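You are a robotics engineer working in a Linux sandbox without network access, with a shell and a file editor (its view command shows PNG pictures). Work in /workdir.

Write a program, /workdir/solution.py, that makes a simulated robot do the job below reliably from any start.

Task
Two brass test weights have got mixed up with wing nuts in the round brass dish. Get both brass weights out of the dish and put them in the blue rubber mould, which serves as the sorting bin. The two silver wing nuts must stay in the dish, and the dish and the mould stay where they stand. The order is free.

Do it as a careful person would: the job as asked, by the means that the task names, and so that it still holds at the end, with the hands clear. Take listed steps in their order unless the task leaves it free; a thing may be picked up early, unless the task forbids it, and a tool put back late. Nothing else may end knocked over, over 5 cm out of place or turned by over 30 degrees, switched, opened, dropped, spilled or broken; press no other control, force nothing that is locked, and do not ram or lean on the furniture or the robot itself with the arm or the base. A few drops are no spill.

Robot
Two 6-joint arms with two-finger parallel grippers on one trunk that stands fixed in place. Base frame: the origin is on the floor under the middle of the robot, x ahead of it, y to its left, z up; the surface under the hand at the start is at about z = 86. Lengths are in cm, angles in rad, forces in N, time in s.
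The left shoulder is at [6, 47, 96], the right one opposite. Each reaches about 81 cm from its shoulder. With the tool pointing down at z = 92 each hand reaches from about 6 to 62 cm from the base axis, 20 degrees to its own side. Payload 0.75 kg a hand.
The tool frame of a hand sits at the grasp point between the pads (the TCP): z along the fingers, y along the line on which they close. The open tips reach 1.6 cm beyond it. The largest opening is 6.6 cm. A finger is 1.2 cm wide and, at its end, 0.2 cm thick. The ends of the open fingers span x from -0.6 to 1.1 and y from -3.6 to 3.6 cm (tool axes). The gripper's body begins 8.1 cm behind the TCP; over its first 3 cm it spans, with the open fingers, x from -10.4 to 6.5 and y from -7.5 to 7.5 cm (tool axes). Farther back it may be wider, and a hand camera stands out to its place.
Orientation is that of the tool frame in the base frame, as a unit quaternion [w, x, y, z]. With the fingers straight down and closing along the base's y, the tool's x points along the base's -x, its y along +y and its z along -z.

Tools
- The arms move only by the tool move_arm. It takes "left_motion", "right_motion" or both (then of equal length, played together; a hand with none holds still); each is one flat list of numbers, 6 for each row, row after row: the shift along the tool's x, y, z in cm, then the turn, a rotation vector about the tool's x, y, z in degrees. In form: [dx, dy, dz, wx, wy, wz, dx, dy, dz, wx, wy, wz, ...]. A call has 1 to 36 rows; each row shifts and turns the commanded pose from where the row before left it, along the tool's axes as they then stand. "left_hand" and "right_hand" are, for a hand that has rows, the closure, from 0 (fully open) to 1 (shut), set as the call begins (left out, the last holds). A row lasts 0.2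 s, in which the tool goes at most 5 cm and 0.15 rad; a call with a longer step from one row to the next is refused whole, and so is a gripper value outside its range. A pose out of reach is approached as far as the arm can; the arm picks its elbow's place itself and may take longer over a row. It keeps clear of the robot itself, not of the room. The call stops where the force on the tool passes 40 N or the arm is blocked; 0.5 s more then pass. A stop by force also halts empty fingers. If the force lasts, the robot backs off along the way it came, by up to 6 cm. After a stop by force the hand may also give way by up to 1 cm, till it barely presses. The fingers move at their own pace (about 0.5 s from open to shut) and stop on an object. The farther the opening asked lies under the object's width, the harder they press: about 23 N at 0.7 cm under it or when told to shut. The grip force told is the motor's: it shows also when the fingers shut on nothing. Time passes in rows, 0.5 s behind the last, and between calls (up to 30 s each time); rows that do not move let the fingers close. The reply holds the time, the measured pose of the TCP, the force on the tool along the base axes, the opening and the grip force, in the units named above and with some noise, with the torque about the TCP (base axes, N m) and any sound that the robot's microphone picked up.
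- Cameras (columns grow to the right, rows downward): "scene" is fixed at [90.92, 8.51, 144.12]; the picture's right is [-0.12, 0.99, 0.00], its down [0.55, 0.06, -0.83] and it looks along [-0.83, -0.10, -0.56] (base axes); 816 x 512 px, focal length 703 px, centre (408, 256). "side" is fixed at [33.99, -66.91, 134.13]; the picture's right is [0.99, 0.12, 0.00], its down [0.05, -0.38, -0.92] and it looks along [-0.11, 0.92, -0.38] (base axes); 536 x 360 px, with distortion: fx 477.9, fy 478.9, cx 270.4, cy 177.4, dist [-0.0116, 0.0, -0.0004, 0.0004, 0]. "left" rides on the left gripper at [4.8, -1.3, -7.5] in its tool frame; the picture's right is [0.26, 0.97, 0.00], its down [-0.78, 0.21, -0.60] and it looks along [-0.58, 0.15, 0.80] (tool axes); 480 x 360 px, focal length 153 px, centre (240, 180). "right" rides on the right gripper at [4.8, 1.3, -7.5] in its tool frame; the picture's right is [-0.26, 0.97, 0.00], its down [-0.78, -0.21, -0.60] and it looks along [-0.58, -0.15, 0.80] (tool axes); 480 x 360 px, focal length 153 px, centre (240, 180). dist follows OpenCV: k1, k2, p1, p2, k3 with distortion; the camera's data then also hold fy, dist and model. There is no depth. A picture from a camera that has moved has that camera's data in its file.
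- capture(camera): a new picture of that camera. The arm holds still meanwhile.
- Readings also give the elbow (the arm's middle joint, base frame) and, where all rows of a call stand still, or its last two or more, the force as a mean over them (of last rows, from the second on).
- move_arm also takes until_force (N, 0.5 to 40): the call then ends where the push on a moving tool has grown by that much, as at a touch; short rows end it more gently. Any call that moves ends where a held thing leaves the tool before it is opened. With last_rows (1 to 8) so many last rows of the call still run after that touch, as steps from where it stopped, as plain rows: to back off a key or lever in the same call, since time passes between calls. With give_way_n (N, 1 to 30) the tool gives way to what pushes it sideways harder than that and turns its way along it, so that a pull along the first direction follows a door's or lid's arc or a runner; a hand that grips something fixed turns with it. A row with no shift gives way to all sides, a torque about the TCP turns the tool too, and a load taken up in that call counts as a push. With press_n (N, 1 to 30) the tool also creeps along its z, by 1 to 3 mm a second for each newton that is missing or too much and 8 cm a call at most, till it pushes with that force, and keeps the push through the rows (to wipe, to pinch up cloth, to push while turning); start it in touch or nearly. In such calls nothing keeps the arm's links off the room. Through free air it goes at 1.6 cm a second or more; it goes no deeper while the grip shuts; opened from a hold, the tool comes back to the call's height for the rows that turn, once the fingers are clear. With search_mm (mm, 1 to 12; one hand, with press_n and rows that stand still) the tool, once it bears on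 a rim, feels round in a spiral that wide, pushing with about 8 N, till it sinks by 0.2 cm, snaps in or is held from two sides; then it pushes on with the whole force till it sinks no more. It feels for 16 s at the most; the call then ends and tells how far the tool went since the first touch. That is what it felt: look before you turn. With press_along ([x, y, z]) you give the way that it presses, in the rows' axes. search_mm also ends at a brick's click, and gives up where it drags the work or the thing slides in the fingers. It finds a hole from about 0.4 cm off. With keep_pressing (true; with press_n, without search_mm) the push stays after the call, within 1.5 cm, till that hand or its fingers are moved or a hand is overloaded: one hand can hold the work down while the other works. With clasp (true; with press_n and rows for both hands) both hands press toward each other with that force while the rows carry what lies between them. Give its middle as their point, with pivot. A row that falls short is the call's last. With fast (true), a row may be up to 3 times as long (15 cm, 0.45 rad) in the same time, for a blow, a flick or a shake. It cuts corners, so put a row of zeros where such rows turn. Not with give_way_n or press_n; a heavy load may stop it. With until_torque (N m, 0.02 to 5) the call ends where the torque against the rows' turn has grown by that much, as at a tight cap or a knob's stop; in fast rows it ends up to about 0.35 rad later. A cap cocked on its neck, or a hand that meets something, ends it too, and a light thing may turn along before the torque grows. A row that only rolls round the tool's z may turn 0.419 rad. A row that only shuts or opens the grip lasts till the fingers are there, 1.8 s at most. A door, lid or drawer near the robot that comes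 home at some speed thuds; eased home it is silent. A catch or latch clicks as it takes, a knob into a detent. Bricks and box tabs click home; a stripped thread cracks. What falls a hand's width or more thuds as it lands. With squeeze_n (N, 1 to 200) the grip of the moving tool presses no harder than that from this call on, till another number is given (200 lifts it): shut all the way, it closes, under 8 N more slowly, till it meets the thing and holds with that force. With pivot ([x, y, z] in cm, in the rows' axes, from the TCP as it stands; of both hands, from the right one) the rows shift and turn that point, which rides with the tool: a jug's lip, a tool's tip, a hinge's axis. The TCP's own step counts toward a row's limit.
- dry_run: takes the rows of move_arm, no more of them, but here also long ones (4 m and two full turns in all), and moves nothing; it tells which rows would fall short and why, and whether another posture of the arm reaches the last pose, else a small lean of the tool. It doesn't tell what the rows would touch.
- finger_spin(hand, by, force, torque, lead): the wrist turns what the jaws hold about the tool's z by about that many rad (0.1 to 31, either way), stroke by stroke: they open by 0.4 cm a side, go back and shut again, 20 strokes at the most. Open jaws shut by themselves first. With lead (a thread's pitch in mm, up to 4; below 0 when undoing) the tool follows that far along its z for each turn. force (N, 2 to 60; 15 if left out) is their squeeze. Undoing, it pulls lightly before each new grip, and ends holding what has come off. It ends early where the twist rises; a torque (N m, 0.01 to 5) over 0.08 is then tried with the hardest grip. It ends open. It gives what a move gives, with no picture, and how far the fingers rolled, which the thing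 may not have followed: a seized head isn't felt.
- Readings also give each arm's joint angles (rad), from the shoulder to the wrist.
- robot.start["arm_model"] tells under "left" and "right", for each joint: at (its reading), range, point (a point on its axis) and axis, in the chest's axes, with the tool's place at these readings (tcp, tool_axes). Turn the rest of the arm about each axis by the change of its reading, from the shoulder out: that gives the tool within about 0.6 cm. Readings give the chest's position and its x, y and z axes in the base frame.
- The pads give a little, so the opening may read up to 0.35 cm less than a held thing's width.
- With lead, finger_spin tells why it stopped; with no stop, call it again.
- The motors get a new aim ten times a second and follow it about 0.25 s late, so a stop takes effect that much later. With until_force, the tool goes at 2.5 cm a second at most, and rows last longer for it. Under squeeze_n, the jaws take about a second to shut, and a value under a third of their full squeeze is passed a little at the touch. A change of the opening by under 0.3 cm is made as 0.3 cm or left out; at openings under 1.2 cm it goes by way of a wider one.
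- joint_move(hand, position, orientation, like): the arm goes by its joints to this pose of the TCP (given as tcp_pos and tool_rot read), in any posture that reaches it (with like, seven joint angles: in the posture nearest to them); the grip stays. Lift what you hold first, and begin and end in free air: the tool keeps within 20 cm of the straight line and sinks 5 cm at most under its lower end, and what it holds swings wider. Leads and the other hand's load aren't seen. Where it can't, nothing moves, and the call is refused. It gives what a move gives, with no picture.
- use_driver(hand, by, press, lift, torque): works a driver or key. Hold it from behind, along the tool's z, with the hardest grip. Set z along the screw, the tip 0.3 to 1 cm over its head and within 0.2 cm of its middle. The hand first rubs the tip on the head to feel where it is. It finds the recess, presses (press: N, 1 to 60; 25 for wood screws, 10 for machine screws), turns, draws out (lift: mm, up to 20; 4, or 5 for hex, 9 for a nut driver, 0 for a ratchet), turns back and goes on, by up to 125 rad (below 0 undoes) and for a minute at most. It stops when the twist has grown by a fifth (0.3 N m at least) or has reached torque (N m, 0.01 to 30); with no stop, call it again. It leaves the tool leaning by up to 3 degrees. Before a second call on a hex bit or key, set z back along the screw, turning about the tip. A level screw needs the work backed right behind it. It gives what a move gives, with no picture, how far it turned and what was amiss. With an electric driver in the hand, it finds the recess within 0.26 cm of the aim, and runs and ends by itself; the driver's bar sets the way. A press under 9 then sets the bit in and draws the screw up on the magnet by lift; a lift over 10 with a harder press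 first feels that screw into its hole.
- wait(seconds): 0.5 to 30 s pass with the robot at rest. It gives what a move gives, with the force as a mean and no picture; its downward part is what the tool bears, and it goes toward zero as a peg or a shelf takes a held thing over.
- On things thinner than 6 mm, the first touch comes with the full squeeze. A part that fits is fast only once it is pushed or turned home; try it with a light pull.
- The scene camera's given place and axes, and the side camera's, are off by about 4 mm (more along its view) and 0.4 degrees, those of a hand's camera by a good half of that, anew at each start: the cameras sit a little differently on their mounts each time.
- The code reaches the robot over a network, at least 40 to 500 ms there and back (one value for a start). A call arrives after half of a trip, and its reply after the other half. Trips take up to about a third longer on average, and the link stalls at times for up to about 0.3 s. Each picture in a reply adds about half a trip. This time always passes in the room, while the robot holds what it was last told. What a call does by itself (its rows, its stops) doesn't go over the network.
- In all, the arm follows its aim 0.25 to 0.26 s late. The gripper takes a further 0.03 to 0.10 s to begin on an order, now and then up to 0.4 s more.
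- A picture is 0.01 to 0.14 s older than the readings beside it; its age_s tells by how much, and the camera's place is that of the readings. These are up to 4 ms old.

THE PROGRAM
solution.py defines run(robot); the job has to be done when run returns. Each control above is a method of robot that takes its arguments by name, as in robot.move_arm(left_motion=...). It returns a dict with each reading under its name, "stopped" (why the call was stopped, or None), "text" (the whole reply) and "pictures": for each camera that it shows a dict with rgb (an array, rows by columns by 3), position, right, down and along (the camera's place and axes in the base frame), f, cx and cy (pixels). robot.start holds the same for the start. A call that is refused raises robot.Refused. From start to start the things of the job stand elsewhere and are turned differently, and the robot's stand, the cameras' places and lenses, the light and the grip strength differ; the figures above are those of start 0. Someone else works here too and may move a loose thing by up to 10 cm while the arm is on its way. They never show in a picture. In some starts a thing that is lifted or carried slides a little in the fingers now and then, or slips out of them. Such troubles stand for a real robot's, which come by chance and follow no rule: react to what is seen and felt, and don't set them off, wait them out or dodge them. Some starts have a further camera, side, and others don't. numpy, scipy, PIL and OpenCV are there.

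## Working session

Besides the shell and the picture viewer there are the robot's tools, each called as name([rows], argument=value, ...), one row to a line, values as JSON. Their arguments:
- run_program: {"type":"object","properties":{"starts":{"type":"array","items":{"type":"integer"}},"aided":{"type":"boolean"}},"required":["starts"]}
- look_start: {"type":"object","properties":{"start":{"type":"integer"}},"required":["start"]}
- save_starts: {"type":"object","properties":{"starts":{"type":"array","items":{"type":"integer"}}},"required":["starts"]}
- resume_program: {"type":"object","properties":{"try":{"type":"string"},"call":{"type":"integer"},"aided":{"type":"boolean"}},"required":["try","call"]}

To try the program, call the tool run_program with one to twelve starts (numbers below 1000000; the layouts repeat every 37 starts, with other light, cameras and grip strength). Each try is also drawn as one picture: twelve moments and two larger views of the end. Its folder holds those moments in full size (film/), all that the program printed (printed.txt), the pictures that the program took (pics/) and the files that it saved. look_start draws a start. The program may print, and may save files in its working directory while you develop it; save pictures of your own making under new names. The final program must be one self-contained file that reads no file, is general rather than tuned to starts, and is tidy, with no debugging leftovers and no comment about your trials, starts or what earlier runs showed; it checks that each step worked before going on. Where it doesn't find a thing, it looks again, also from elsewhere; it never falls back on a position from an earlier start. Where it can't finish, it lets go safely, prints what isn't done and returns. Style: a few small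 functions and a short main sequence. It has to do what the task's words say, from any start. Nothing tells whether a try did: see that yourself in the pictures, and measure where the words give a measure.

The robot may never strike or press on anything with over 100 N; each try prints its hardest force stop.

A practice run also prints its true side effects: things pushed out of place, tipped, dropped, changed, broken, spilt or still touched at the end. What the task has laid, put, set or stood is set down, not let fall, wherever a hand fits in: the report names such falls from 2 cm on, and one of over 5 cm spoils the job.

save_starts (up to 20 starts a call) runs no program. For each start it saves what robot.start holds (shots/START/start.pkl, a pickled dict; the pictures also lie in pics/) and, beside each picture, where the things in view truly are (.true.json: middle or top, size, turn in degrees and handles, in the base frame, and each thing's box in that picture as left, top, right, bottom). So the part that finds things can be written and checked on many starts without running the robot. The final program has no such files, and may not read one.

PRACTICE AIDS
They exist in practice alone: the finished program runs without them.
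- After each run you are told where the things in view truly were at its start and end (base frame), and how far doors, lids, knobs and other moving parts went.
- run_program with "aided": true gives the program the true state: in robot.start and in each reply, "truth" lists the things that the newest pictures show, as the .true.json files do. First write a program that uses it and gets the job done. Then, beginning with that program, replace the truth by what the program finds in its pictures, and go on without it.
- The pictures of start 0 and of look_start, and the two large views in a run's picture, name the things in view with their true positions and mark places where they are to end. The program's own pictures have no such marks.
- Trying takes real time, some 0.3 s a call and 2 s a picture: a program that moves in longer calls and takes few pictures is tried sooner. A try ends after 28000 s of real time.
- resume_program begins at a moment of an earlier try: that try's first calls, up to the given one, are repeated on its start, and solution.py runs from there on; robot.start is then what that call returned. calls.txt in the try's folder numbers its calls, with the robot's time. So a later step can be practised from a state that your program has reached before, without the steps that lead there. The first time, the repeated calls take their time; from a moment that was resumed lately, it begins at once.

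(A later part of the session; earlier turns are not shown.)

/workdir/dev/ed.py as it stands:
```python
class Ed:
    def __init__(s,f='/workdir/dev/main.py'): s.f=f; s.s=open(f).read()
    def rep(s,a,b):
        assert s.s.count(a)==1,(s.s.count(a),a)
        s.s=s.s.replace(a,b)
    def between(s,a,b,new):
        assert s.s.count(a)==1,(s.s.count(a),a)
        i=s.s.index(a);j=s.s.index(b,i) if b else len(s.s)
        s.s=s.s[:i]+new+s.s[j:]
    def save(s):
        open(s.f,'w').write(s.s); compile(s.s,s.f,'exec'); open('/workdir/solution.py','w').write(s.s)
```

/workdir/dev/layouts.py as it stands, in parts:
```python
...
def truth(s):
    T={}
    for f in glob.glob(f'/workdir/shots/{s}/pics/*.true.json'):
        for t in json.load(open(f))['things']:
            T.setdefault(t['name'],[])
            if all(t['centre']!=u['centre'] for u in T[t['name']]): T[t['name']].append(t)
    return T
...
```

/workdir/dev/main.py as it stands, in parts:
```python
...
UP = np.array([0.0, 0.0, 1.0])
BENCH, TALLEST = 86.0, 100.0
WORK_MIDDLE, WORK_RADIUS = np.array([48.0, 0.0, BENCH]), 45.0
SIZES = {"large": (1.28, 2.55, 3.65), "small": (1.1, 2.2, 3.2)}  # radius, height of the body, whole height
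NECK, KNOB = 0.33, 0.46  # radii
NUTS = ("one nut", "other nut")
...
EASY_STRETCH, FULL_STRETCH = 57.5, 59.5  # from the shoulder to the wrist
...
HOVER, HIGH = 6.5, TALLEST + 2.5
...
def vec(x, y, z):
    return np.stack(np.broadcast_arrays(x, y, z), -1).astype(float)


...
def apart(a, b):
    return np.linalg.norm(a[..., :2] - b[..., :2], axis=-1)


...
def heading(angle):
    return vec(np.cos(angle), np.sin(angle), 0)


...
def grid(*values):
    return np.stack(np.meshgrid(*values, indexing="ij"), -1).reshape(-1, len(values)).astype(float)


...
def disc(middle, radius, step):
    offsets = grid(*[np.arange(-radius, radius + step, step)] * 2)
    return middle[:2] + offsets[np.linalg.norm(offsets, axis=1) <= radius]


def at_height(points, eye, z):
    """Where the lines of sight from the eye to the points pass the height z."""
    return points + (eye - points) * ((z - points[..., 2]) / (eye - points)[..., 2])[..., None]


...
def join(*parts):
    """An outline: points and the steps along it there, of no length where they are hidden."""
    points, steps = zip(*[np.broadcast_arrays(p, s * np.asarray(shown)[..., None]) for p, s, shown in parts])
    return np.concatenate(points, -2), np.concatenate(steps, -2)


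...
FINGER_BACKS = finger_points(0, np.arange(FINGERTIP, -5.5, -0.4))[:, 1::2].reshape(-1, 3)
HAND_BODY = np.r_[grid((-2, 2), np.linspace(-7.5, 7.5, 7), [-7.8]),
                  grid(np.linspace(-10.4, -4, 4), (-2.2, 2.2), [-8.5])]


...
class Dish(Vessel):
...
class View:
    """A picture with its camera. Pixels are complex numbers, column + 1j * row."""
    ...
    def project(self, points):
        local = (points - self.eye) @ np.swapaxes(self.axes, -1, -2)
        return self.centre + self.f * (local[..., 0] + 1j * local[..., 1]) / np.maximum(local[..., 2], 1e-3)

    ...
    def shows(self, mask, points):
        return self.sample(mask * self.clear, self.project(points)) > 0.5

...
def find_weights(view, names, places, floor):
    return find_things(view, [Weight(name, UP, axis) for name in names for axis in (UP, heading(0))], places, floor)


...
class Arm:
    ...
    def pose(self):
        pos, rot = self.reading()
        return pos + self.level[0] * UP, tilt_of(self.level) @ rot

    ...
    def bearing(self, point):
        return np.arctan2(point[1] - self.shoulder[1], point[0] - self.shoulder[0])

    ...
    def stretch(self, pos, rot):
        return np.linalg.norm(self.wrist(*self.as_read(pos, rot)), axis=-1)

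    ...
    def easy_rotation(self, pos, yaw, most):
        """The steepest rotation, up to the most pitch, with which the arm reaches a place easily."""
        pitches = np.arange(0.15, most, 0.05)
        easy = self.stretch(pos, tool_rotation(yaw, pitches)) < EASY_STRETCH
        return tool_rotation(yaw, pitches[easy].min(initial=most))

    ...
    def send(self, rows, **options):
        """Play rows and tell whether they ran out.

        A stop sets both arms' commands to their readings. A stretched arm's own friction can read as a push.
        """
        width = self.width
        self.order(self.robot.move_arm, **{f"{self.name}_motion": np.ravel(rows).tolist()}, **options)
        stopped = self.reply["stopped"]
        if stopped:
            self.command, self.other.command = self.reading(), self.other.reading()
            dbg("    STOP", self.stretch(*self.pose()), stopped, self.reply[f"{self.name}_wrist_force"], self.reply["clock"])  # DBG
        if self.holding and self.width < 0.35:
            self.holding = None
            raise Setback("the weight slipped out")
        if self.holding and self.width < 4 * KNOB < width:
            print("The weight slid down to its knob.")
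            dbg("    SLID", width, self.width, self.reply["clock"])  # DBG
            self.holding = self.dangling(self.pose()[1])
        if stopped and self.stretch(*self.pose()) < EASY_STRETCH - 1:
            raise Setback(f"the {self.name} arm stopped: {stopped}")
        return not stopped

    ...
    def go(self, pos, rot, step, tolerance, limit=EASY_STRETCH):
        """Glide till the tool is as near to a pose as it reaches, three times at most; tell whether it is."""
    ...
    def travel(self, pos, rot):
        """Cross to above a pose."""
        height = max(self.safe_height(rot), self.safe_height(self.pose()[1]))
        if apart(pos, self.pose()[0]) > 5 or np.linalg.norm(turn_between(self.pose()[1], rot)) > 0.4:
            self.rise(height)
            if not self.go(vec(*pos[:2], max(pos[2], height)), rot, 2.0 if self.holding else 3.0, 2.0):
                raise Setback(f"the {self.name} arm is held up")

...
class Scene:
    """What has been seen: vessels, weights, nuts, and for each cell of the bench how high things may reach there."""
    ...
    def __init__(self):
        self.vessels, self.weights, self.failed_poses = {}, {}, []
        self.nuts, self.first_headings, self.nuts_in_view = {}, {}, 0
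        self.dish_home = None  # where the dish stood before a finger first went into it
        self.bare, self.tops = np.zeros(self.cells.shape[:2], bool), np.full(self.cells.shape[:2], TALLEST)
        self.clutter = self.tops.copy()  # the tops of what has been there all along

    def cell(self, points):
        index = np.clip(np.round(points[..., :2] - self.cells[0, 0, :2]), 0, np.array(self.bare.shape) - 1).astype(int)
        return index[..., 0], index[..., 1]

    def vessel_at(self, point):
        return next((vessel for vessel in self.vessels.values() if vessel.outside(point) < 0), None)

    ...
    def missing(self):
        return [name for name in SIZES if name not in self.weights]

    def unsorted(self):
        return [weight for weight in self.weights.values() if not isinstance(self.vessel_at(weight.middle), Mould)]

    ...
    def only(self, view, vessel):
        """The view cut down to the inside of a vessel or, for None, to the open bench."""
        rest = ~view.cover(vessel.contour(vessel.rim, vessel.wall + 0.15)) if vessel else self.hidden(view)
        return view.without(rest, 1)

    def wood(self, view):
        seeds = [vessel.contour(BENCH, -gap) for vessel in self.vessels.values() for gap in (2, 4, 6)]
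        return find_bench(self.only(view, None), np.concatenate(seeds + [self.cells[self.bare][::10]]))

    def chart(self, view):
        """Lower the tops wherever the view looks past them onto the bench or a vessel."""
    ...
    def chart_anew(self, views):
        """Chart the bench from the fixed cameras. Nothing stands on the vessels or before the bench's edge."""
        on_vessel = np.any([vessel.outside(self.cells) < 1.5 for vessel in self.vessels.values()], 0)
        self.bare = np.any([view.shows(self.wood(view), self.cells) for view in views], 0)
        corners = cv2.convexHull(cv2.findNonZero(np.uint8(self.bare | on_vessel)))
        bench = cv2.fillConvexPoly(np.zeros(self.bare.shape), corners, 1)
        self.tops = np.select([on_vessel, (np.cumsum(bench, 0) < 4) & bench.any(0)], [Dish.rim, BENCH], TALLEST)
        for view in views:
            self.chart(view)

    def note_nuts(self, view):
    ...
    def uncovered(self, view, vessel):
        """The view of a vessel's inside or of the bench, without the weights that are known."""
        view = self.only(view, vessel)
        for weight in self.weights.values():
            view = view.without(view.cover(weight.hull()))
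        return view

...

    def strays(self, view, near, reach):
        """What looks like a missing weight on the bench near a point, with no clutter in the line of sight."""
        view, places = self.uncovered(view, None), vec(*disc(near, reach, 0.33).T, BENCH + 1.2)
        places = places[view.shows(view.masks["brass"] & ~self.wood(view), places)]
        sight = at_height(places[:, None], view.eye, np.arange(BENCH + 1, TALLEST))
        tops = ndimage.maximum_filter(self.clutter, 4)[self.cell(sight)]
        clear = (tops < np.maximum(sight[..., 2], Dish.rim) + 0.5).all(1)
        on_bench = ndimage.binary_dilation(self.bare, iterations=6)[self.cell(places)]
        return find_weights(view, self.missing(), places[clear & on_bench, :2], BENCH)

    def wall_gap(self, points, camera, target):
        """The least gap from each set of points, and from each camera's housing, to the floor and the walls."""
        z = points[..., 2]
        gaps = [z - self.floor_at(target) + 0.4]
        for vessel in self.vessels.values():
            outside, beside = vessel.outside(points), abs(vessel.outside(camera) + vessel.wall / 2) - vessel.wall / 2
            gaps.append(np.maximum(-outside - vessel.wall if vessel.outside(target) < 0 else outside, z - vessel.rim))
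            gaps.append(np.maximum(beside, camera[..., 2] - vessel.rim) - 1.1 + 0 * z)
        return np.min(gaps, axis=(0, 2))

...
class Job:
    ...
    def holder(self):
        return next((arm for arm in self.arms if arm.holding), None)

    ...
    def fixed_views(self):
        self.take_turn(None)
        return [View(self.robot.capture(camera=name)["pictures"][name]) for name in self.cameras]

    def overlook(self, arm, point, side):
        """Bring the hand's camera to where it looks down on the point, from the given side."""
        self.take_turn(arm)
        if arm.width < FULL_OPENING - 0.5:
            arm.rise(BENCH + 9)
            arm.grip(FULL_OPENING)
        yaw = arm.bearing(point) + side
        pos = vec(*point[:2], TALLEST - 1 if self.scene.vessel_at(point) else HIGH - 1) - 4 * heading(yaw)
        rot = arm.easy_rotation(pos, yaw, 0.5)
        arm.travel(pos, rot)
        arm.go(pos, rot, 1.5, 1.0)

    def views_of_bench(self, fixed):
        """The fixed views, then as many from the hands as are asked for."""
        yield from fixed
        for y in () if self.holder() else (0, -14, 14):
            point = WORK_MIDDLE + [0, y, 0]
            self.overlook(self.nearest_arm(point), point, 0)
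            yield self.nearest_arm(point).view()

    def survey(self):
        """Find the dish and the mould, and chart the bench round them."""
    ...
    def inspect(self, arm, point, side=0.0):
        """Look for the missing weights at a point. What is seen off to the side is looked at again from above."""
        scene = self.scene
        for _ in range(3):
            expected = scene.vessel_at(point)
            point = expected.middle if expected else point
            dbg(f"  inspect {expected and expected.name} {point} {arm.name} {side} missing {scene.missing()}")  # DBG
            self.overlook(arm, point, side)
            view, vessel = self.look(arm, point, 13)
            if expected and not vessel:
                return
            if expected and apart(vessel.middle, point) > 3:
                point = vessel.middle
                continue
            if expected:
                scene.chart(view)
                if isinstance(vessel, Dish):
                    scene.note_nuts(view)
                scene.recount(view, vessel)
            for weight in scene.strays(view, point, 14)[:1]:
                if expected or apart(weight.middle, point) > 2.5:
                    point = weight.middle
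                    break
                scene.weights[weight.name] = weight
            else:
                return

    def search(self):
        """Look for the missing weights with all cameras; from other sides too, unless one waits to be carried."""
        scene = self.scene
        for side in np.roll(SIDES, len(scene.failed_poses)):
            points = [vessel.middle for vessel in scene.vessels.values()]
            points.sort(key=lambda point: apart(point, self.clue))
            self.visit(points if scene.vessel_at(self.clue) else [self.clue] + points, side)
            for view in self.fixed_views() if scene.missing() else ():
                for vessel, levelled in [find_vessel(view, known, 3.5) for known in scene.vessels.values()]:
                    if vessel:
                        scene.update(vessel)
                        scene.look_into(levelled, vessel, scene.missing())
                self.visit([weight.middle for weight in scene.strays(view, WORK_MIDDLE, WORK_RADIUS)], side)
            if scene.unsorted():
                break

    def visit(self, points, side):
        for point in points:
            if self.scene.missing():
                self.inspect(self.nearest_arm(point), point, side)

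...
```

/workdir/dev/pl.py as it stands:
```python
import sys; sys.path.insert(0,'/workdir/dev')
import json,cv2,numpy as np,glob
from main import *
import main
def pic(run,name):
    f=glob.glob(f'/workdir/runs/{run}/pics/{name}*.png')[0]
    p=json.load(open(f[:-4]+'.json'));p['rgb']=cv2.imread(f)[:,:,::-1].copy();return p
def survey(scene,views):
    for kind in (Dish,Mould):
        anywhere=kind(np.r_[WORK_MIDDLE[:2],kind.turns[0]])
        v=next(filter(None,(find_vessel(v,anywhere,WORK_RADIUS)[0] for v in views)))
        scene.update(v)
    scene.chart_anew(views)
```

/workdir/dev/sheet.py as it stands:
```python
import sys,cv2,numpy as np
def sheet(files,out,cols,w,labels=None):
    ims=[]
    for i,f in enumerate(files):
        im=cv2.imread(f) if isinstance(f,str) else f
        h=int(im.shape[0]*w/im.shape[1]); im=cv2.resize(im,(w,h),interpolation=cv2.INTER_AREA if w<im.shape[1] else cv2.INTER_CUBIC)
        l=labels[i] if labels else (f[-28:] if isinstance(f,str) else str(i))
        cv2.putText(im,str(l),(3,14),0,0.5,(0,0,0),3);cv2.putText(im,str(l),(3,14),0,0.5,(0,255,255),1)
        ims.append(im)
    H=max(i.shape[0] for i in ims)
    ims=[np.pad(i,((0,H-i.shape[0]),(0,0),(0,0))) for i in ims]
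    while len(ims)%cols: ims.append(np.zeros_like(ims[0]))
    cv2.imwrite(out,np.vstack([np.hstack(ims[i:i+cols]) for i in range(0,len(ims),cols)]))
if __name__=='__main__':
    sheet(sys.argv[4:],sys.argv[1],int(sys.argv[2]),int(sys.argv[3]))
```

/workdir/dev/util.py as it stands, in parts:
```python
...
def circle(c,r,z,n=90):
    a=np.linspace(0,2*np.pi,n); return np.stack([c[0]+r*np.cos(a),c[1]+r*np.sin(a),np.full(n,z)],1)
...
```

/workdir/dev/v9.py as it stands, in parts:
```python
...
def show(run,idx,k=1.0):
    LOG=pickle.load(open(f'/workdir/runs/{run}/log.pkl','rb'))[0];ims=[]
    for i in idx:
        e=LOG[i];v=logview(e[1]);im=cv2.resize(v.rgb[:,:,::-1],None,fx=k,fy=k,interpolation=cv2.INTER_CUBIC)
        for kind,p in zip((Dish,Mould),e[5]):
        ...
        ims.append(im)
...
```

```bash
cd /workdir && grep -v "found\|      err\|      dish\|      mould" runs/046_start257/dbg.txt | cut -c1-230 | head -70
```

```text
  inspect dish [ 58.62 -15.7   86.4 ] right 0.0 missing ['large', 'small']
  inspect mould [50.15  5.15 86.5 ] left 0.0 missing ['large']
TRIP small [ 60.76 -20.5   87.49] [0.79 0.62 0.  ]
    trip right to None cost 24.4: [ 14.  12. -27.] [0.99 0.8  1.11] gap -0.00 tall 0.0 stretch 57.1 bend 1.11 pos [ 60.96 -19.56  88.64] -> [-13.  35.] [ 1.08  1.26  1.49 -1.4 ] gap 0.64 tall 0.0 stretch 58.2 bend 0.87 pos [51.76 
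    handover [38. -4. 86.] cost 0.5 room 8.0 gap 11.9
    trip right to [38. -4. 86.] cost 13.8: [ 13.   9. -28.] [1.04 0.85 0.87] gap -0.01 tall 0.0 stretch 58.2 bend 1.24 pos [ 60.9  -19.7   88.53] -> [-4.  9.] [1.2  0.29 2.75 1.07] gap 0.69 tall 0.0 stretch 52.2 bend 1.12 pos [37.
    trip left to None cost 13.8: [107.  11. -16.] [1.41 0.77 0.64] gap 0.47 tall 0.0 stretch 58.1 bend 1.26 pos [37.51 -4.07 88.27] -> [-3. 21.] [ 0.9   1.41  1.76 -1.88] gap 0.36 tall 0.0 stretch 58.1 bend 1.10 pos [52.01  3.68 9
    trip right to None cost 9.1: [-5. 30. -1.] [1.64 0.91 0.77] gap 0.80 tall 0.0 stretch 44.1 bend 0.51 pos [37.43 -4.61 88.26] -> [-13.  35.] [ 0.81  1.39  2.03 -1.11] gap 0.46 tall 0.0 stretch 58.2 bend 0.85 pos [51.93  3.47 90
    ROUTE right None [954.6, 24.4, 28.8]
    at +6.5: [ 58.9  -17.09  93.99] stretch 57.19 t 241.4
      track small by [ 0.02  0.01 -0.11] axis [0.82 0.57 0.02] score 0.85
    trip right to None cost 25.2: [  8.  13. -27.] [0.96 0.74 1.23] gap 0.05 tall 0.0 stretch 57.6 bend 1.18 pos [ 60.98 -19.48  88.62] -> [-13.  34.] [ 1.1   1.31  1.21 -1.8 ] gap 0.59 tall 0.0 stretch 58.2 bend 0.90 pos [51.58  
    at +3.0: [ 60.14 -18.29  91.03] stretch 57.32 t 243.9
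      track small by [ 0.2  -0.07 -0.09] axis [0.84 0.54 0.05] score 0.84
    at +1.0: [ 60.86 -19.22  89.22] stretch 57.40 t 245.3
      track small by [ 0.02  0.01 -0.07] axis [0.83 0.55 0.03] score 0.72
    at +0.0: [ 61.01 -19.21  88.96] stretch 57.74 t 248.1
      track small by [-0.14  0.17  0.08] axis [0.84 0.54 0.05] score 0.78
    at +0.0: [ 61.08 -19.21  88.96] stretch 57.76 t 250.6
      track small by [-0.03  0.03  0.04] axis [0.84 0.54 0.04] score 0.76
    miss [0.03 0.15 0.37]
SETBACK the fingers did not get round the weight
    at +6.5: [ 59.24 -17.09  94.29] stretch 57.09 t 254.1
  inspect dish [ 58.58 -15.72  86.4 ] right -0.9 missing ['small']
TRIP small [ 60.52 -19.83  87.51] [0.76 0.65 0.  ]
    trip right to None cost 22.8: [-74.  35.   5.] [0.99 0.87 0.44] gap 0.17 tall 0.0 stretch 58.4 bend 1.33 pos [ 60.43 -19.15  88.53] -> [-12.  32.] [ 0.74  1.45  1.09 -1.33] gap 0.26 tall 0.0 stretch 58.0 bend 0.93 large 0.40 p
    handover [38. -4. 86.] cost 0.5 room 8.0 gap 11.3
    trip right to [38. -4. 86.] cost 13.0: [-72.  35.   4.] [1.02 1.04 0.41] gap 0.14 tall 0.0 stretch 58.4 bend 1.32 pos [ 60.42 -19.12  88.35] -> [-5.  0.] [ 1.2   0.32  0.03 -1.37] gap 0.72 tall 0.0 stretch 54.8 bend 1.35 pos [
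    trip left to None cost 8.5: [15. 24. -1.] [1.4  0.91 0.59] gap 0.75 tall 0.0 stretch 54.8 bend 0.90 pos [38.45 -4.39 88.19] -> [-17.  23.] [ 0.66  1.43  0.83 -1.4 ] gap 0.30 tall 0.0 stretch 57.3 bend 1.04 large 0.80 pos [51. 
    trip right to None cost 9.0: [ 85. -34.  -0.] [1.55 0.95 0.42] gap 0.59 tall 0.0 stretch 56.7 bend 1.56 pos [37.6  -3.63 87.54] -> [-18.  39.] [ 1.07  1.39  1.87 -1.3 ] gap 0.57 tall 0.0 stretch 56.9 bend 0.74 large 0.72 pos [
    ROUTE right None [898.2, 22.8, 27.4]
    at +6.5: [ 59.78 -19.68  94.61] stretch 57.33 t 281.7
      track small by [ 0.18 -0.18 -0.11] axis [0.8  0.6  0.01] score 0.77
    trip right to None cost 24.7: [-74.  39.   5.] [0.95 0.79 0.53] gap 0.13 tall 0.0 stretch 58.4 bend 1.30 pos [ 60.88 -19.22  88.53] -> [-12.  31.] [ 0.77  1.54  0.89 -1.61] gap 0.26 tall 0.0 stretch 58.1 bend 0.95 large 0.70 p
    at +3.0: [ 60.6  -19.47  91.15] stretch 57.34 t 283.9
      track small by [ 0.05 -0.06 -0.05] axis [0.84 0.55 0.01] score 0.86
    at +1.0: [ 60.85 -19.28  89.76] stretch 57.83 t 285.1
      track small by [ 0.07 -0.14 -0.06] axis [0.84 0.54 0.  ] score 0.81
SETBACK the right hand is blocked on its way down
    at +6.5: [ 60.28 -19.74  95.89] stretch 57.39 t 289.7
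  inspect dish [ 58.63 -15.73  86.4 ] right 0.9 missing ['small']
TRIP small [ 60.56 -20.56  87.5 ] [-0.8 -0.6 -0. ]
    trip right to None cost 28.0: [ 15.  11. -27.] [1.   0.76 1.02] gap 0.03 tall 0.0 stretch 56.7 bend 1.10 pos [ 60.68 -19.66  88.66] -> [-15.  34.] [ 1.2   1.22  0.49 -2.15] gap 0.53 tall 0.0 stretch 58.1 bend 0.88 pos [51.02  
    handover [38. -4. 86.] cost 0.5 room 8.0 gap 11.3
    trip right to [38. -4. 86.] cost 17.5: [ 13.   8. -28.] [1.05 0.79 0.81] gap 0.08 tall 0.0 stretch 58.2 bend 1.26 pos [ 60.66 -19.75  88.56] -> [8. 9.] [ 1.2   0.33 -0.31 -3.68] gap 0.73 tall 0.0 stretch 53.7 bend 1.16 pos [38
    trip left to None cost 9.0: [-64.  23.   5.] [1.67 0.86 0.63] gap 0.66 tall 0.0 stretch 56.9 bend 1.15 pos [38.3  -3.31 88.25] -> [-17.  24.] [ 0.79  1.34  1.67 -2.85] gap 0.27 tall 0.0 stretch 57.4 bend 1.04 pos [51.17  3.04 
    trip right to None cost 8.7: [ 6. 30.  1.] [1.59 0.94 0.83] gap 0.82 tall 0.0 stretch 45.5 bend 0.53 pos [38.33 -3.49 88.26] -> [-14.  36.] [ 1.03  1.4   0.91 -1.91] gap 0.44 tall 0.0 stretch 57.8 bend 0.83 large 0.71 pos [51.
    ROUTE right None [940.5, 28.0, 32.2]
    at +6.5: [ 58.54 -17.48  93.95] stretch 57.49 t 318.4
      track small by [ 0.07  0.11 -0.1 ] axis [-0.8  -0.59 -0.01] score 0.68
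    trip right to None cost 26.5: [ 11.  13. -26.] [0.99 0.78 1.19] gap 0.11 tall 0.0 stretch 56.9 bend 1.14 pos [ 60.87 -19.59  88.6 ] -> [-13.  32.] [ 1.15  1.04  1.35 -1.57] gap 0.57 tall 0.0 stretch 58.2 bend 0.94 pos [50.95  
    at +3.0: [ 59.88 -18.53  90.88] stretch 57.26 t 320.9
      track small by [ 0.15 -0.05 -0.11] axis [0.82 0.57 0.04] score 0.81
    at +1.0: [ 60.78 -19.1   89.35] stretch 57.19 t 322.4
      track small by [ 0.03  0.02 -0.05] axis [0.83 0.56 0.01] score 0.77
    at +0.0: [ 60.93 -19.2   88.98] stretch 57.11 t 325.2
      track small by [ 0.11 -0.04  0.01] axis [0.84 0.55 0.04] score 0.78
    at +0.0: [ 61.07 -19.15  88.94] stretch 57.28 t 327.7
      track small by [-0.12  0.07  0.13] axis [0.84 0.55 0.05] score 0.81
    miss [0.05 0.35 0.36]
    gripped 2.09 span 2.35 held [ 1.44 -0.06  1.49] [-0.97 -0.08  0.21]
    at +6.5: [ 60.97 -19.43  94.49] stretch 57.27 t 332.6
    set down right at None cost 8.2: [-13.  32.] [ 1.2   0.89  1.12 -1.9 ] gap 0.62 tall 0.0 stretch 58.2 bend 0.94 pos [50.78  3.23 90.79]
    STOP 57.02631000481383 stopped in row 9 (right hand): the held thing left the tool; the commanded pose is now the measured one [10.5, 10.8, 1.5] 337.0
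SETBACK the weight slipped out
  inspect None [52.81 -5.04 94.65] right 0.9 missing ['small']
  inspect None [48.92 -7.43 87.1 ] right 0.9 missing ['small']
TRIP small [48.79 -7.47 87.11] [-0.73  0.68  0.  ]
    trip left to None cost 11.1: [ 9. 38. -0.] [1.55 0.93 0.63] gap 0.74 tall 0.0 stretch 57.9 bend 0.72 pos [48.44 -7.14 88.13] -> [-21.  26.] [ 0.62  1.4   0.5  -1.25] gap 0.34 tall 0.0 stretch 56.0 bend 0.95 pos [50.21  3.4  90
    trip right to None cost 9.7: [ 94. -34.  -5.] [1.59 0.93 0.26] gap 0.53 tall 0.0 stretch 57.7 bend 1.41 pos [47.94 -6.75 87.65] -> [-24.  41.] [ 1.04  1.33  2.73 -1.15] gap 0.52 tall 0.0 stretch 57.1 bend 0.74 large 0.71 pos [
```

```bash
cd /workdir && grep -H "STOP" runs/0[2-4]*/dbg.txt | grep -v "left the tool" | sed 's/; the commanded pose is now the measured one//' | cut -c1-220 | tail -30; grep -n "stop" runs/044_start257/calls.txt | head
```

```text
runs/020_start32/dbg.txt:    STOP 59.20813942819192 stopped in row 5 (right hand): the force on the tool passed its limit at 40 N (the readings are from after the stop) [13.8, 9.0, 5.2] 80.8
runs/020_start32/dbg.txt:    STOP 59.183167277434265 stopped in row 3 (right hand): the force on the tool passed its limit at 40 N (the readings are from after the stop) [-24.0, -17.7, -5.2] 82.1
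runs/020_start32/dbg.txt:    STOP 58.99853887660111 stopped in row 3 (right hand): the force on the tool passed its limit at 40 N (the readings are from after the stop) [-12.2, -9.4, -1.0] 83.4
runs/020_start32/dbg.txt:    STOP 59.09656685132294 stopped in row 2 (right hand): the force on the tool passed its limit at 40 N (the readings are from after the stop) [-7.4, -5.5, 0.9] 484.6
runs/020_start32/dbg.txt:    STOP 59.039101662026695 stopped in row 4 (right hand): the force on the tool passed its limit at 40 N (the readings are from after the stop) [-19.8, -19.4, -1.6] 486.2
runs/020_start32/dbg.txt:    STOP 58.78293392907154 stopped in row 3 (right hand): the force on the tool passed its limit at 40 N (the readings are from after the stop) [-7.2, -5.9, 0.3] 526.3
runs/020_start32/dbg.txt:    STOP 58.989028699768475 stopped in row 4 (right hand): the force on the tool passed its limit at 40 N (the readings are from after the stop) [12.3, 11.9, 2.6] 527.9
runs/020_start32/dbg.txt:    STOP 58.78936085179101 stopped in row 3 (right hand): the force on the tool passed its limit at 40 N (the readings are from after the stop) [-10.1, -8.8, -0.5] 569.1
runs/020_start32/dbg.txt:    STOP 58.883528891943726 stopped in row 3 (right hand): the force on the tool passed its limit at 40 N (the readings are from after the stop) [2.5, 1.8, 2.3] 570.8
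runs/020_start32/dbg.txt:    STOP 58.78119317109425 stopped in row 3 (right hand): the force on the tool passed its limit at 40 N (the readings are from after the stop) [-1.6, -1.5, 1.3] 572.5
runs/021_start10/dbg.txt:    STOP 58.660644250160395 stopped in row 4 (right hand): the force on the tool passed its limit at 40 N (the readings are from after the stop) [-24.7, -23.0, -2.7] 26.8
runs/021_start10/dbg.txt:    STOP 58.31139419240105 stopped in row 4 (right hand): the force on the tool passed its limit at 40 N (the readings are from after the stop) [-25.1, -23.9, -1.8] 28.0
runs/021_start10/dbg.txt:    STOP 58.29166897630057 stopped in row 3 (right hand): the force on the tool passed its limit at 40 N (the readings are from after the stop) [-27.8, -21.4, -5.2] 66.5
runs/021_start10/dbg.txt:    STOP 58.378431172799296 stopped in row 3 (right hand): the force on the tool passed its limit at 40 N (the readings are from after the stop) [-23.3, -24.7, -3.6] 80.9
runs/023_start47/dbg.txt:    STOP 58.71777125878128 stopped in row 3 (right hand): the force on the tool passed its limit at 40 N (the readings are from after the stop) [-29.4, -22.3, -3.5] 41.0
runs/023_start47/dbg.txt:    STOP 58.503166214808985 stopped in row 3 (right hand): the force on the tool passed its limit at 40 N (the readings are from after the stop) [-26.1, -20.9, -4.7] 42.3
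runs/023_start47/dbg.txt:    STOP 58.28687452869036 stopped in row 3 (right hand): the force on the tool passed its limit at 40 N (the readings are from after the stop) [-27.2, -22.7, -4.2] 43.6
runs/023_start69/dbg.txt:    STOP 56.854514032060756 stopped in row 3 (right hand): the force on the tool passed its limit at 40 N (the readings are from after the stop) [-16.8, -11.3, -2.9] 210.2
runs/026_start84/dbg.txt:    STOP 58.336709667573366 stopped in row 4 (right hand): the force on the tool passed its limit at 40 N (the readings are from after the stop) [-28.8, -20.9, -4.6] 130.5
runs/026_start84/dbg.txt:    STOP 57.995783530684236 stopped in row 4 (right hand): the force on the tool passed its limit at 40 N (the readings are from after the stop) [-26.3, -18.9, -3.4] 131.8
runs/036_start246/dbg.txt:    STOP 47.0119933702778 stopped in row 3 (left hand): the force on the tool passed its limit at 42 N (the readings are from after the stop) [-8.7, 2.8, 1.1] 83.5
runs/036_start246/dbg.txt:    STOP 49.61180348846288 stopped in row 3 (left hand): the force on the tool passed its limit at 40 N (the readings are from after the stop) [-2.4, 0.8, 2.3] 102.4
runs/036_start246/dbg.txt:    STOP 56.393498096265525 stopped in row 5 (left hand): the force on the tool passed its limit at 40 N (the readings are from after the stop) [17.1, -4.7, 5.9] 159.2
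runs/036_start246/dbg.txt:    STOP 56.78666813053197 stopped in row 4 (left hand): the force on the tool passed its limit at 40 N (the readings are from after the stop) [11.2, -3.5, 6.2] 160.6
runs/036_start246/dbg.txt:    STOP 56.92369417487788 stopped in row 3 (left hand): the force on the tool passed its limit at 40 N (the readings are from after the stop) [10.7, -2.7, 5.2] 161.8
runs/036_start246/dbg.txt:    STOP 56.98612523353837 stopped in row 2 (left hand): the force on the tool passed its limit at 40 N (the readings are from after the stop) [15.1, -4.4, 6.8] 162.9
runs/036_start246/dbg.txt:    STOP 57.24710733010966 stopped in row 2 (left hand): the force on the tool passed its limit at 40 N (the readings are from after the stop) [15.5, -4.2, 7.4] 164.1
```

```bash
cd /workdir/dev && python3 - <<'E'
from layouts import *
for s in range(37):
    T=truth(s)
    if 'injector tester pump lever' not in T: continue
    L=T['injector tester pump lever'][0]
    B=np.array(T['soap mould'][0]['centre'][:2]);H=np.array(L['handles'][0])
    yaw=np.radians(T['large test weight'][0]['yaw']);R=np.array([[np.cos(yaw),np.sin(yaw)],[-np.sin(yaw),np.cos(yaw)]])
    print(s,'handle',H,'pivot',L['pivot'],'mould-handle',(R@(B-H[:2])).round(1))
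E
```

```text
3 handle [ 61.7  22.8 114.2] pivot [81.4, 25.1, 97.5] mould-handle [-30.8 -10.6]
8 handle [ 58.8  26.3 114.2] pivot [78.6, 28.3, 97.5] mould-handle [-29.1 -13.4]
20 handle [ 68.6  21.4 114.2] pivot [88.5, 20.4, 97.5] mould-handle [-20.7  -7.8]
24 handle [ 63.4  33.4 114.2] pivot [83.2, 35.4, 97.5] mould-handle [-16.4  -9.6]
25 handle [ 66.   28.  114.2] pivot [85.9, 28.8, 97.5] mould-handle [-19.2  -9.2]
26 handle [ 60.1  22.9 114.2] pivot [79.9, 24.2, 97.5] mould-handle [-27.2  -9.7]
```

```bash
cd /workdir/dev && cp main.py main_v8.py && python3 - <<'E'
from ed import Ed
e=Ed()
e.rep("""WORK_MIDDLE, WORK_RADIUS = np.array([48.0, 0.0, BENCH]), 45.0
""","""WORK_MIDDLE, WORK_RADIUS = np.array([48.0, 0.0, BENCH]), 45.0
LOOKOUTS = [WORK_MIDDLE + [-3, y, 0] for y in (0, -14, 14, -28, 28)]  # over which a hand looks for what is lost
""")
e.rep("""        if stopped and self.stretch(*self.pose()) < EASY_STRETCH - 1:""","""        if stopped and self.stretch(*self.pose()) < EASY_STRETCH + 0.3:""")
e.rep("""        self.clutter = self.tops.copy()  # the tops of what has been there all along
""","""        self.clutter = self.tops.copy()  # the tops of what has been there all along
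        self.first_views, self.new_brass = [], self.bare.copy()
""")
e.rep("""        for view in views:
            self.chart(view)
""","""        self.first_views = self.first_views or views
        for view in views:
            self.chart(view)

    def has_room(self, pos, rot):
        \"\"\"Whether the broad part of the hand stays over the charted bench; beyond it, things may be of any height.\"\"\"
        return (self.tops[self.cell(pos + HAND_BAR @ rot.T)] < TALLEST).all()
""")
e.rep("""HAND_BODY = np.r_[grid((-2, 2), np.linspace(-7.5, 7.5, 7), [-7.8]),
                  grid(np.linspace(-10.4, -4, 4), (-2.2, 2.2), [-8.5])]
""","""HAND_BAR = grid((-2, 2), np.linspace(-7.5, 7.5, 7), [-7.8])
HAND_BODY = np.r_[HAND_BAR, grid(np.linspace(-10.4, -4, 4), (-2.2, 2.2), [-8.5])]
""")
e.rep("""    def strays(self, view, near, reach):
        \"\"\"What looks like a missing weight on the bench near a point, with no clutter in the line of sight.\"\"\"
""","""    def note_new_brass(self, view, first):
        \"\"\"Mark where a fixed camera shows brass on the bench that its first view did not show.\"\"\"
        new = view.masks["brass"] & ~self.wood(view) & (abs(view.light - first.light).max(-1) > 0.3)
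        cells = self.only(view, None).shows(ndimage.binary_opening(new, iterations=2), self.cells + 1.2 * UP)
        self.new_brass = ndimage.binary_dilation(cells, iterations=3)

    def strays(self, view, near, reach):
        \"\"\"What looks like a missing weight on the bench near a point. Amid clutter, only new brass counts.\"\"\"
""")
e.rep("""        clear = (tops < np.maximum(sight[..., 2], Dish.rim) + 0.5).all(1)
""","""        clear = (tops < np.maximum(sight[..., 2], Dish.rim) + 0.5).all(1) | self.new_brass[self.cell(places)]
""")
e.rep("""        \"\"\"Bring the hand's camera to where it looks down on the point, from the given side.\"\"\"
""","""        \"\"\"Bring the hand's camera to look down on the point, from as far to the given side as there is room.\"\"\"
""")
e.rep("""        yaw = arm.bearing(point) + side
        pos = vec(*point[:2], TALLEST - 1 if self.scene.vessel_at(point) else HIGH - 1) - 4 * heading(yaw)
        rot = arm.easy_rotation(pos, yaw, 0.5)
        arm.travel(pos, rot)
        arm.go(pos, rot, 1.5, 1.0)
""","""        for yaw in arm.bearing(point) + np.linspace(side, 0, 4):
            pos = vec(*point[:2], TALLEST - 1 if self.scene.vessel_at(point) else HIGH - 1) - 4 * heading(yaw)
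            rot = arm.easy_rotation(pos, yaw, 0.5)
            if self.scene.has_room(pos, rot):
                break
        arm.travel(pos, rot)
        arm.aim = pos, rot
        arm.go(pos, rot, 1.5, 1.0)
        arm.aim = None
""")
e.rep("""        for y in () if self.holder() else (0, -14, 14):
            point = WORK_MIDDLE + [0, y, 0]
""","""        for point in () if self.holder() else LOOKOUTS:
""")
e.rep("""            for view in self.fixed_views() if scene.missing() else ():
""","""            for view, first in zip(self.fixed_views(), scene.first_views) if scene.missing() else ():
""")
e.rep("""                self.visit([weight.middle for weight in scene.strays(view, WORK_MIDDLE, WORK_RADIUS)], side)
            if scene.unsorted():
                break
""","""                scene.note_new_brass(view, first)
                self.visit([weight.middle for weight in scene.strays(view, WORK_MIDDLE, WORK_RADIUS)], side)
            if scene.unsorted():
                return
        self.visit(LOOKOUTS, 0.0)
""")
e.save()
E
cat > t51.py <<'E'
from pl import *
import os
from multiprocessing import Pool
def one(R):
    fs=sorted(os.path.basename(f)[:-4] for f in glob.glob(f'/workdir/runs/{R}/pics/*_s*.png') if '/000_' not in f)
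    groups=[]
    for f in fs:
        if 'scene' in f: groups.append([f])
        elif groups: groups[-1].append(f)
    if len(groups)<2: return ''
    out=[]
    s=Scene()
    try:
        survey(s,[View(pic(R,f)) for f in groups[0]])
        for g in groups[1:6]:
            vs=[View(pic(R,f)) for f in g]
            survey(s,vs)
            for f,v,first in zip(g,vs,s.first_views):
                s.new_brass[:]=False
                old=s.strays(v,WORK_MIDDLE,WORK_RADIUS)
                s.note_new_brass(v,first)
                new=s.strays(v,WORK_MIDDLE,WORK_RADIUS)
                n=int(s.new_brass.sum())
                hit=[bool(s.new_brass[s.cell(w.middle)]) for w in new]
                if len(old)!=len(new) or not all(hit) or (n>0 and not new): out.append(f"{R} {f} n={n} old {[(w.middle[:2].round(0).tolist(),round(float(w.score),2)) for w in old]} new {[(w.middle[:2].round(0).tolist(),round(float(w.score),2)) for w in new]} {hit}")
    except StopIteration: out.append(R+' novessel')
    return '\n'.join(out)
if __name__=='__main__':
    runs=sorted(os.path.basename(r) for r in glob.glob('/workdir/runs/0[2-4]*') if '045' not in r and '046' not in r)
    with Pool(os.cpu_count()) as p:
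        for o in p.imap(one,runs):
            if o: print(o,flush=True)
E
nproc; OMP_NUM_THREADS=1 timeout 560 python3 t51.py > t51.txt; wc -l t51.txt; head -70 t51.txt
```

```text
2
76 t51.txt
020_start32 034_side n=43 old [] new [] []
020_start32 071_side n=32 old [] new [] []
020_start32 096_side n=141 old [] new [] []
020_start32 134_side n=60 old [] new [] []
021_start21 028_scene n=40 old [] new [] []
022_start15 032_side n=0 old [([30.0, -2.0], 0.56)] new [([30.0, -2.0], 0.56)] [False]
022_start28 029_side n=40 old [] new [] []
022_start30 028_side n=67 old [] new [([41.0, -21.0], 0.86)] [True]
022_start30 063_side n=50 old [] new [] []
022_start30 156_side n=25 old [] new [] []
022_start31 029_side n=38 old [] new [] []
022_start31 045_side n=61 old [] new [] []
022_start31 074_side n=38 old [] new [] []
022_start31 167_side n=37 old [] new [] []
022_start34 083_scene n=25 old [] new [] []
023_start44 131_side n=25 old [] new [] []
023_start44 181_scene n=57 old [] new [] []
023_start51 054_side n=74 old [] new [] []
023_start69 135_side n=68 old [] new [] []
023_start69 166_side n=120 old [] new [] []
029_start60 026_scene n=135 old [] new [] []
029_start60 055_scene n=113 old [] new [] []
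029_start60 113_scene n=114 old [] new [] []
032_start229 146_scene n=32 old [] new [] []
032_start229 147_side n=61 old [] new [] []
032_start229 169_scene n=32 old [] new [] []
032_start229 170_side n=61 old [] new [] []
032_start233 065_scene n=48 old [] new [] []
032_start233 081_scene n=82 old [] new [] []
033_start209 553_side n=108 old [] new [] []
033_start209 580_side n=108 old [] new [] []
033_start209 604_side n=108 old [] new [] []
033_start209 625_side n=108 old [] new [] []
033_start209 646_side n=108 old [] new [] []
035_start238 093_scene n=0 old [([46.0, 29.0], 0.92), ([49.0, 30.0], 0.67)] new [([46.0, 29.0], 0.92), ([49.0, 30.0], 0.67)] [False, False]
035_start238 119_scene n=0 old [([46.0, 29.0], 0.91), ([49.0, 30.0], 0.68)] new [([46.0, 29.0], 0.91), ([49.0, 30.0], 0.68)] [False, False]
035_start241 027_side n=0 old [([34.0, 4.0], 0.59)] new [([34.0, 4.0], 0.59)] [False]
035_start242 096_side n=25 old [] new [] []
035_start244 067_side n=33 old [] new [] []
035_start244 094_side n=33 old [] new [] []
035_start246 079_scene n=59 old [] new [([39.0, 32.0], 0.78), ([41.0, 33.0], 0.58)] [True, True]
035_start246 095_scene n=59 old [] new [([39.0, 32.0], 0.78), ([41.0, 33.0], 0.62)] [True, True]
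035_start246 096_side n=60 old [] new [] []
035_start246 111_scene n=46 old [] new [([38.0, 40.0], 0.7)] [True]
035_start246 112_side n=60 old [] new [] []
035_start246 128_scene n=68 old [] new [([39.0, 32.0], 0.81), ([41.0, 33.0], 0.66)] [True, True]
035_start246 129_side n=40 old [] new [] []
035_start246 142_scene n=44 old [] new [([39.0, 31.0], 0.76), ([41.0, 33.0], 0.61)] [False, True]
035_start246 143_side n=53 old [] new [] []
036_start242 146_side n=49 old [] new [] []
036_start242 165_side n=49 old [] new [] []
036_start242 190_side n=49 old [] new [] []
036_start246 036_scene n=50 old [] new [([38.0, 35.0], 0.87)] [True]
036_start246 037_side n=115 old [] new [] []
036_start246 047_scene n=128 old [] new [([38.0, 35.0], 0.84), ([41.0, 37.0], 0.66)] [True, True]
036_start246 048_side n=107 old [] new [] []
036_start246 058_scene n=177 old [] new [([38.0, 35.0], 0.81), ([41.0, 37.0], 0.66)] [True, True]
036_start246 059_side n=82 old [] new [] []
036_start246 072_scene n=117 old [] new [([38.0, 35.0], 0.74), ([41.0, 37.0], 0.7)] [True, True]
036_start246 073_side n=114 old [] new [] []
036_start246 078_scene n=110 old [] new [([38.0, 36.0], 0.78), ([40.0, 37.0], 0.64)] [True, True]
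036_start246 079_side n=120 old [] new [] []
042_start242 055_side n=40 old [] new [] []
044_start254 039_scene n=54 old [] new [([43.0, -22.0], 0.8)] [True]
044_start254 061_scene n=54 old [] new [([43.0, -22.0], 0.8)] [True]
044_start254 062_side n=32 old [] new [] []
044_start254 115_scene n=54 old [] new [([43.0, -22.0], 0.79)] [True]
044_start254 116_side n=62 old [] new [] []
044_start254 129_scene n=54 old [] new [([43.0, -22.0], 0.79)] [True]
044_start254 142_scene n=54 old [] new [([43.0, -22.0], 0.8)] [True]
```

```bash
cd /workdir/dev && tail -6 t51.txt; cat > t52.py <<'E'
from pl import *
from sheet import sheet
ims=[];lab=[]
for R,f,p in [('035_start238','004',(46,29)),('035_start238','093',(46,29)),('035_start246','079',(39,32)),('036_start246','036',(38,35)),('022_start30','028',(41,-21)),('022_start15','032',(30,-2)),('035_start241','027',(34,4))]:
    v=View(pic(R,f));q=v.project(np.array([*p,87.2]));u,w=int(q.real),int(q.imag)
    im=np.pad(v.rgb[:,:,::-1],((100,100),(100,100),(0,0)))[w+50:w+150,u+50:u+150].copy();cv2.circle(im,(50,50),1,(0,0,255))
    ims.append(im);lab.append(R+f)
sheet(ims,'a.png',4,300,lab)
E
python3 t52.py
```

```text
044_start255 031_scene n=39 old [([25.0, 28.0], 0.6)] new [([25.0, 28.0], 0.6)] [False]
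044_start255 105_scene n=0 old [([25.0, 28.0], 0.59)] new [([25.0, 28.0], 0.59)] [False]
044_start255 106_side n=32 old [] new [] []
044_start257 027_side n=48 old [] new [] []
044_start257 060_side n=32 old [] new [] []
044_start257 079_side n=25 old [] new [] []
```

View /workdir/dev/a.png

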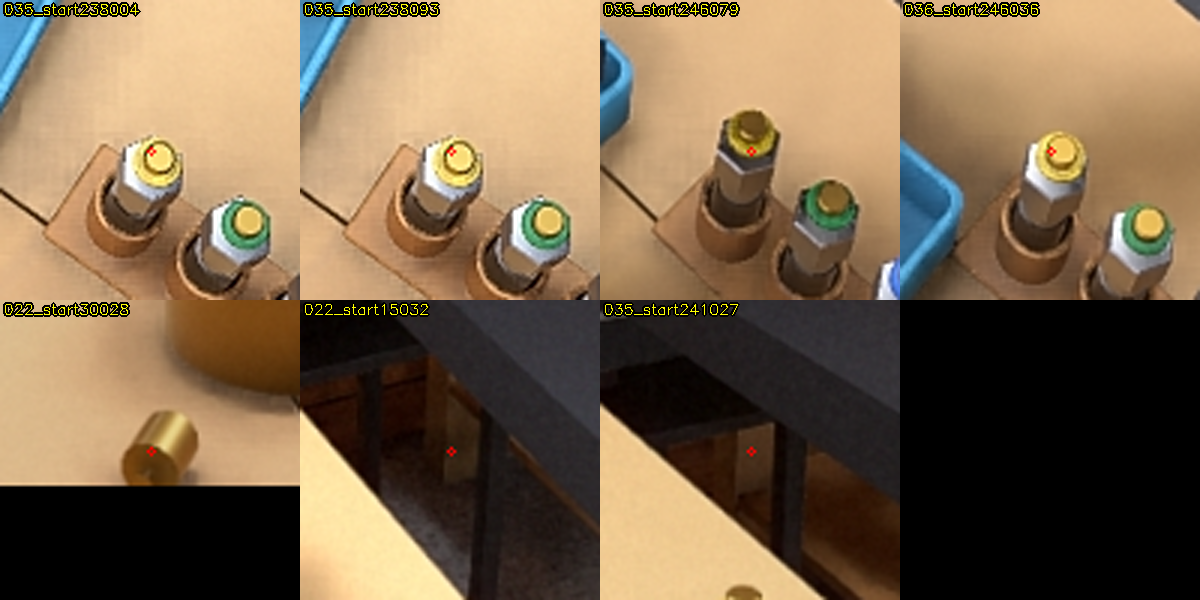

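```bash
cd /workdir/dev && python3 - <<'E'
from ed import Ed
e=Ed()
e.between("    def note_new_brass(self, view, first):","    def wall_gap(",'''    def on_bench(self, points):
        return ndimage.binary_dilation(self.bare, iterations=6)[self.cell(points)]

    def brass_spots(self, view, first):
        """The places on the bench where a fixed camera shows brass that its first view did not show."""
        now, before = (seen.masks["brass"] & ~self.wood(seen) for seen in (view, first))
        new = ndimage.binary_opening(now & ~before & (abs(view.light - first.light).max(-1) > 0.2), iterations=2)
        cells = self.uncovered(view, None).shows(new, self.cells + 1.2 * UP) & self.on_bench(self.cells)
        self.new_brass = ndimage.binary_dilation(cells, iterations=3)
        spots, count = ndimage.label(self.new_brass)
        return [self.cells[spots == i + 1].mean(0) for i in range(count)]

    def strays(self, view, near):
        """What looks like a missing weight on the bench near a point. Amid clutter, only new brass counts."""
        view, places = self.uncovered(view, None), vec(*disc(near, 14, 0.33).T, BENCH + 1.2)
        places = places[view.shows(view.masks["brass"] & ~self.wood(view), places) & self.on_bench(places)]
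        sight = at_height(places[:, None], view.eye, np.arange(BENCH + 1, TALLEST))
        tops = ndimage.maximum_filter(self.clutter, 4)[self.cell(sight)]
        clear = (tops < np.maximum(sight[..., 2], Dish.rim) + 0.5).all(1) | self.new_brass[self.cell(places)]
        return find_weights(view, self.missing(), places[clear, :2], BENCH)

''')
e.rep("""                scene.note_new_brass(view, first)
                self.visit([weight.middle for weight in scene.strays(view, WORK_MIDDLE, WORK_RADIUS)], side)
""","""                self.visit(scene.brass_spots(view, first), side)
""")
e.rep("scene.strays(view, point, 14)[:1]","scene.strays(view, point)[:1]")
e.save()
E
cat > t51.py <<'E'
from pl import *
import os,pickle
from multiprocessing import Pool
def one(R):
    fs=sorted(os.path.basename(f)[:-4] for f in glob.glob(f'/workdir/runs/{R}/pics/*_s*.png') if '/000_' not in f)
    groups=[]
    for f in fs:
        if 'scene' in f: groups.append([f])
        elif groups: groups[-1].append(f)
    out=[]
    if len(groups)<2: return out
    s=Scene()
    try:
        survey(s,[View(pic(R,f)) for f in groups[0]])
        for g in groups[1:5]:
            vs=[View(pic(R,f)) for f in g]
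            survey(s,vs)
            for f,v,first in zip(g,vs,s.first_views):
                for p in s.brass_spots(v,first):
                    if any(o[1][4:]==f[4:] and apart(o[2],p)<2 for o in out): continue
                    q=v.project(p+1.2*UP);u,w=int(q.real),int(q.imag)
                    im=np.pad(v.rgb[:,:,::-1],((100,100),(100,100),(0,0)))[w+60:w+140,u+60:u+140].copy();cv2.circle(im,(40,40),1,(0,0,255))
                    out.append((R,f,p,im))
    except StopIteration: pass
    return out
if __name__=='__main__':
    runs=sorted(os.path.basename(r) for r in glob.glob('/workdir/runs/0[2-4]*') if '045' not in r and '046' not in r)
    with Pool(2) as p: O=sum(p.map(one,runs,1),[])
    pickle.dump(O,open('t51.pkl','wb'));print(len(O))
    from sheet import sheet
    sheet([o[3] for o in O],'a.png',12,130,[f"{o[0][9:]} {o[1][:6]}" for o in O])
E
OMP_NUM_THREADS=1 timeout 570 python3 t51.py
```

```text
45
```

View /workdir/dev/a.png

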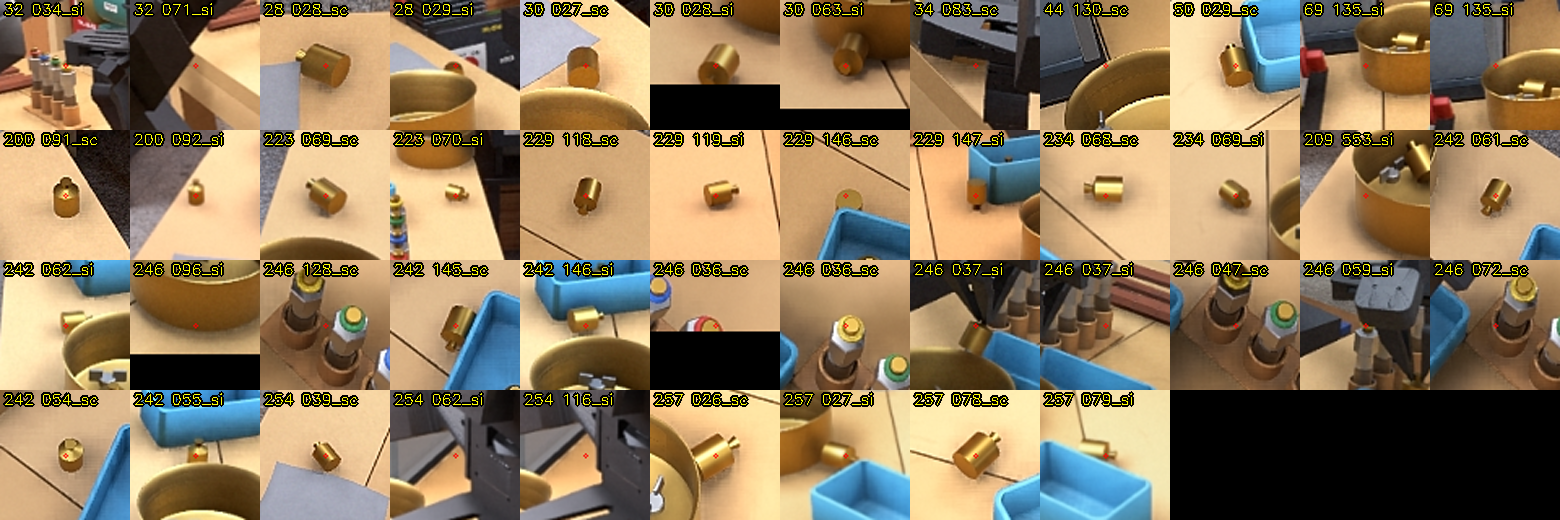

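```bash
cd /workdir/dev && python3 - <<'E'
from ed import Ed
e=Ed()
e.rep("""        \"\"\"The places on the bench where a fixed camera shows brass that its first view did not show.\"\"\"
        now, before = (seen.masks["brass"] & ~self.wood(seen) for seen in (view, first))
        new = ndimage.binary_opening(now & ~before & (abs(view.light - first.light).max(-1) > 0.2), iterations=2)
""","""        \"\"\"The places on the bench where a fixed camera shows brass, and at first showed neither that nor an arm.\"\"\"
        now, before = (seen.masks["brass"] & ~self.wood(seen) for seen in (view, first))
        changed = (abs(view.light - first.light).max(-1) > 0.2) & (first.rgb.max(-1) > 100)
        new = ndimage.binary_opening(now & ~before & changed, iterations=2)
""")
e.save()
E
sed -i "s#glob.glob('/workdir/runs/0\[2-4\]\*') if '045' not in r and '046' not in r#{o[0] for o in pickle.load(open('t51.pkl','rb'))}#; s#pickle.dump(O,open('t51.pkl','wb'));##" t51.py && sed -i 's/f"{o\[0\]\[9:\]} {o\[1\]\[:6\]}"/f"{o[0][9:]} {o[2][0]:.0f},{o[2][1]:.0f}"/' t51.py && OMP_NUM_THREADS=1 timeout 570 python3 t51.py
```

```text
36
```

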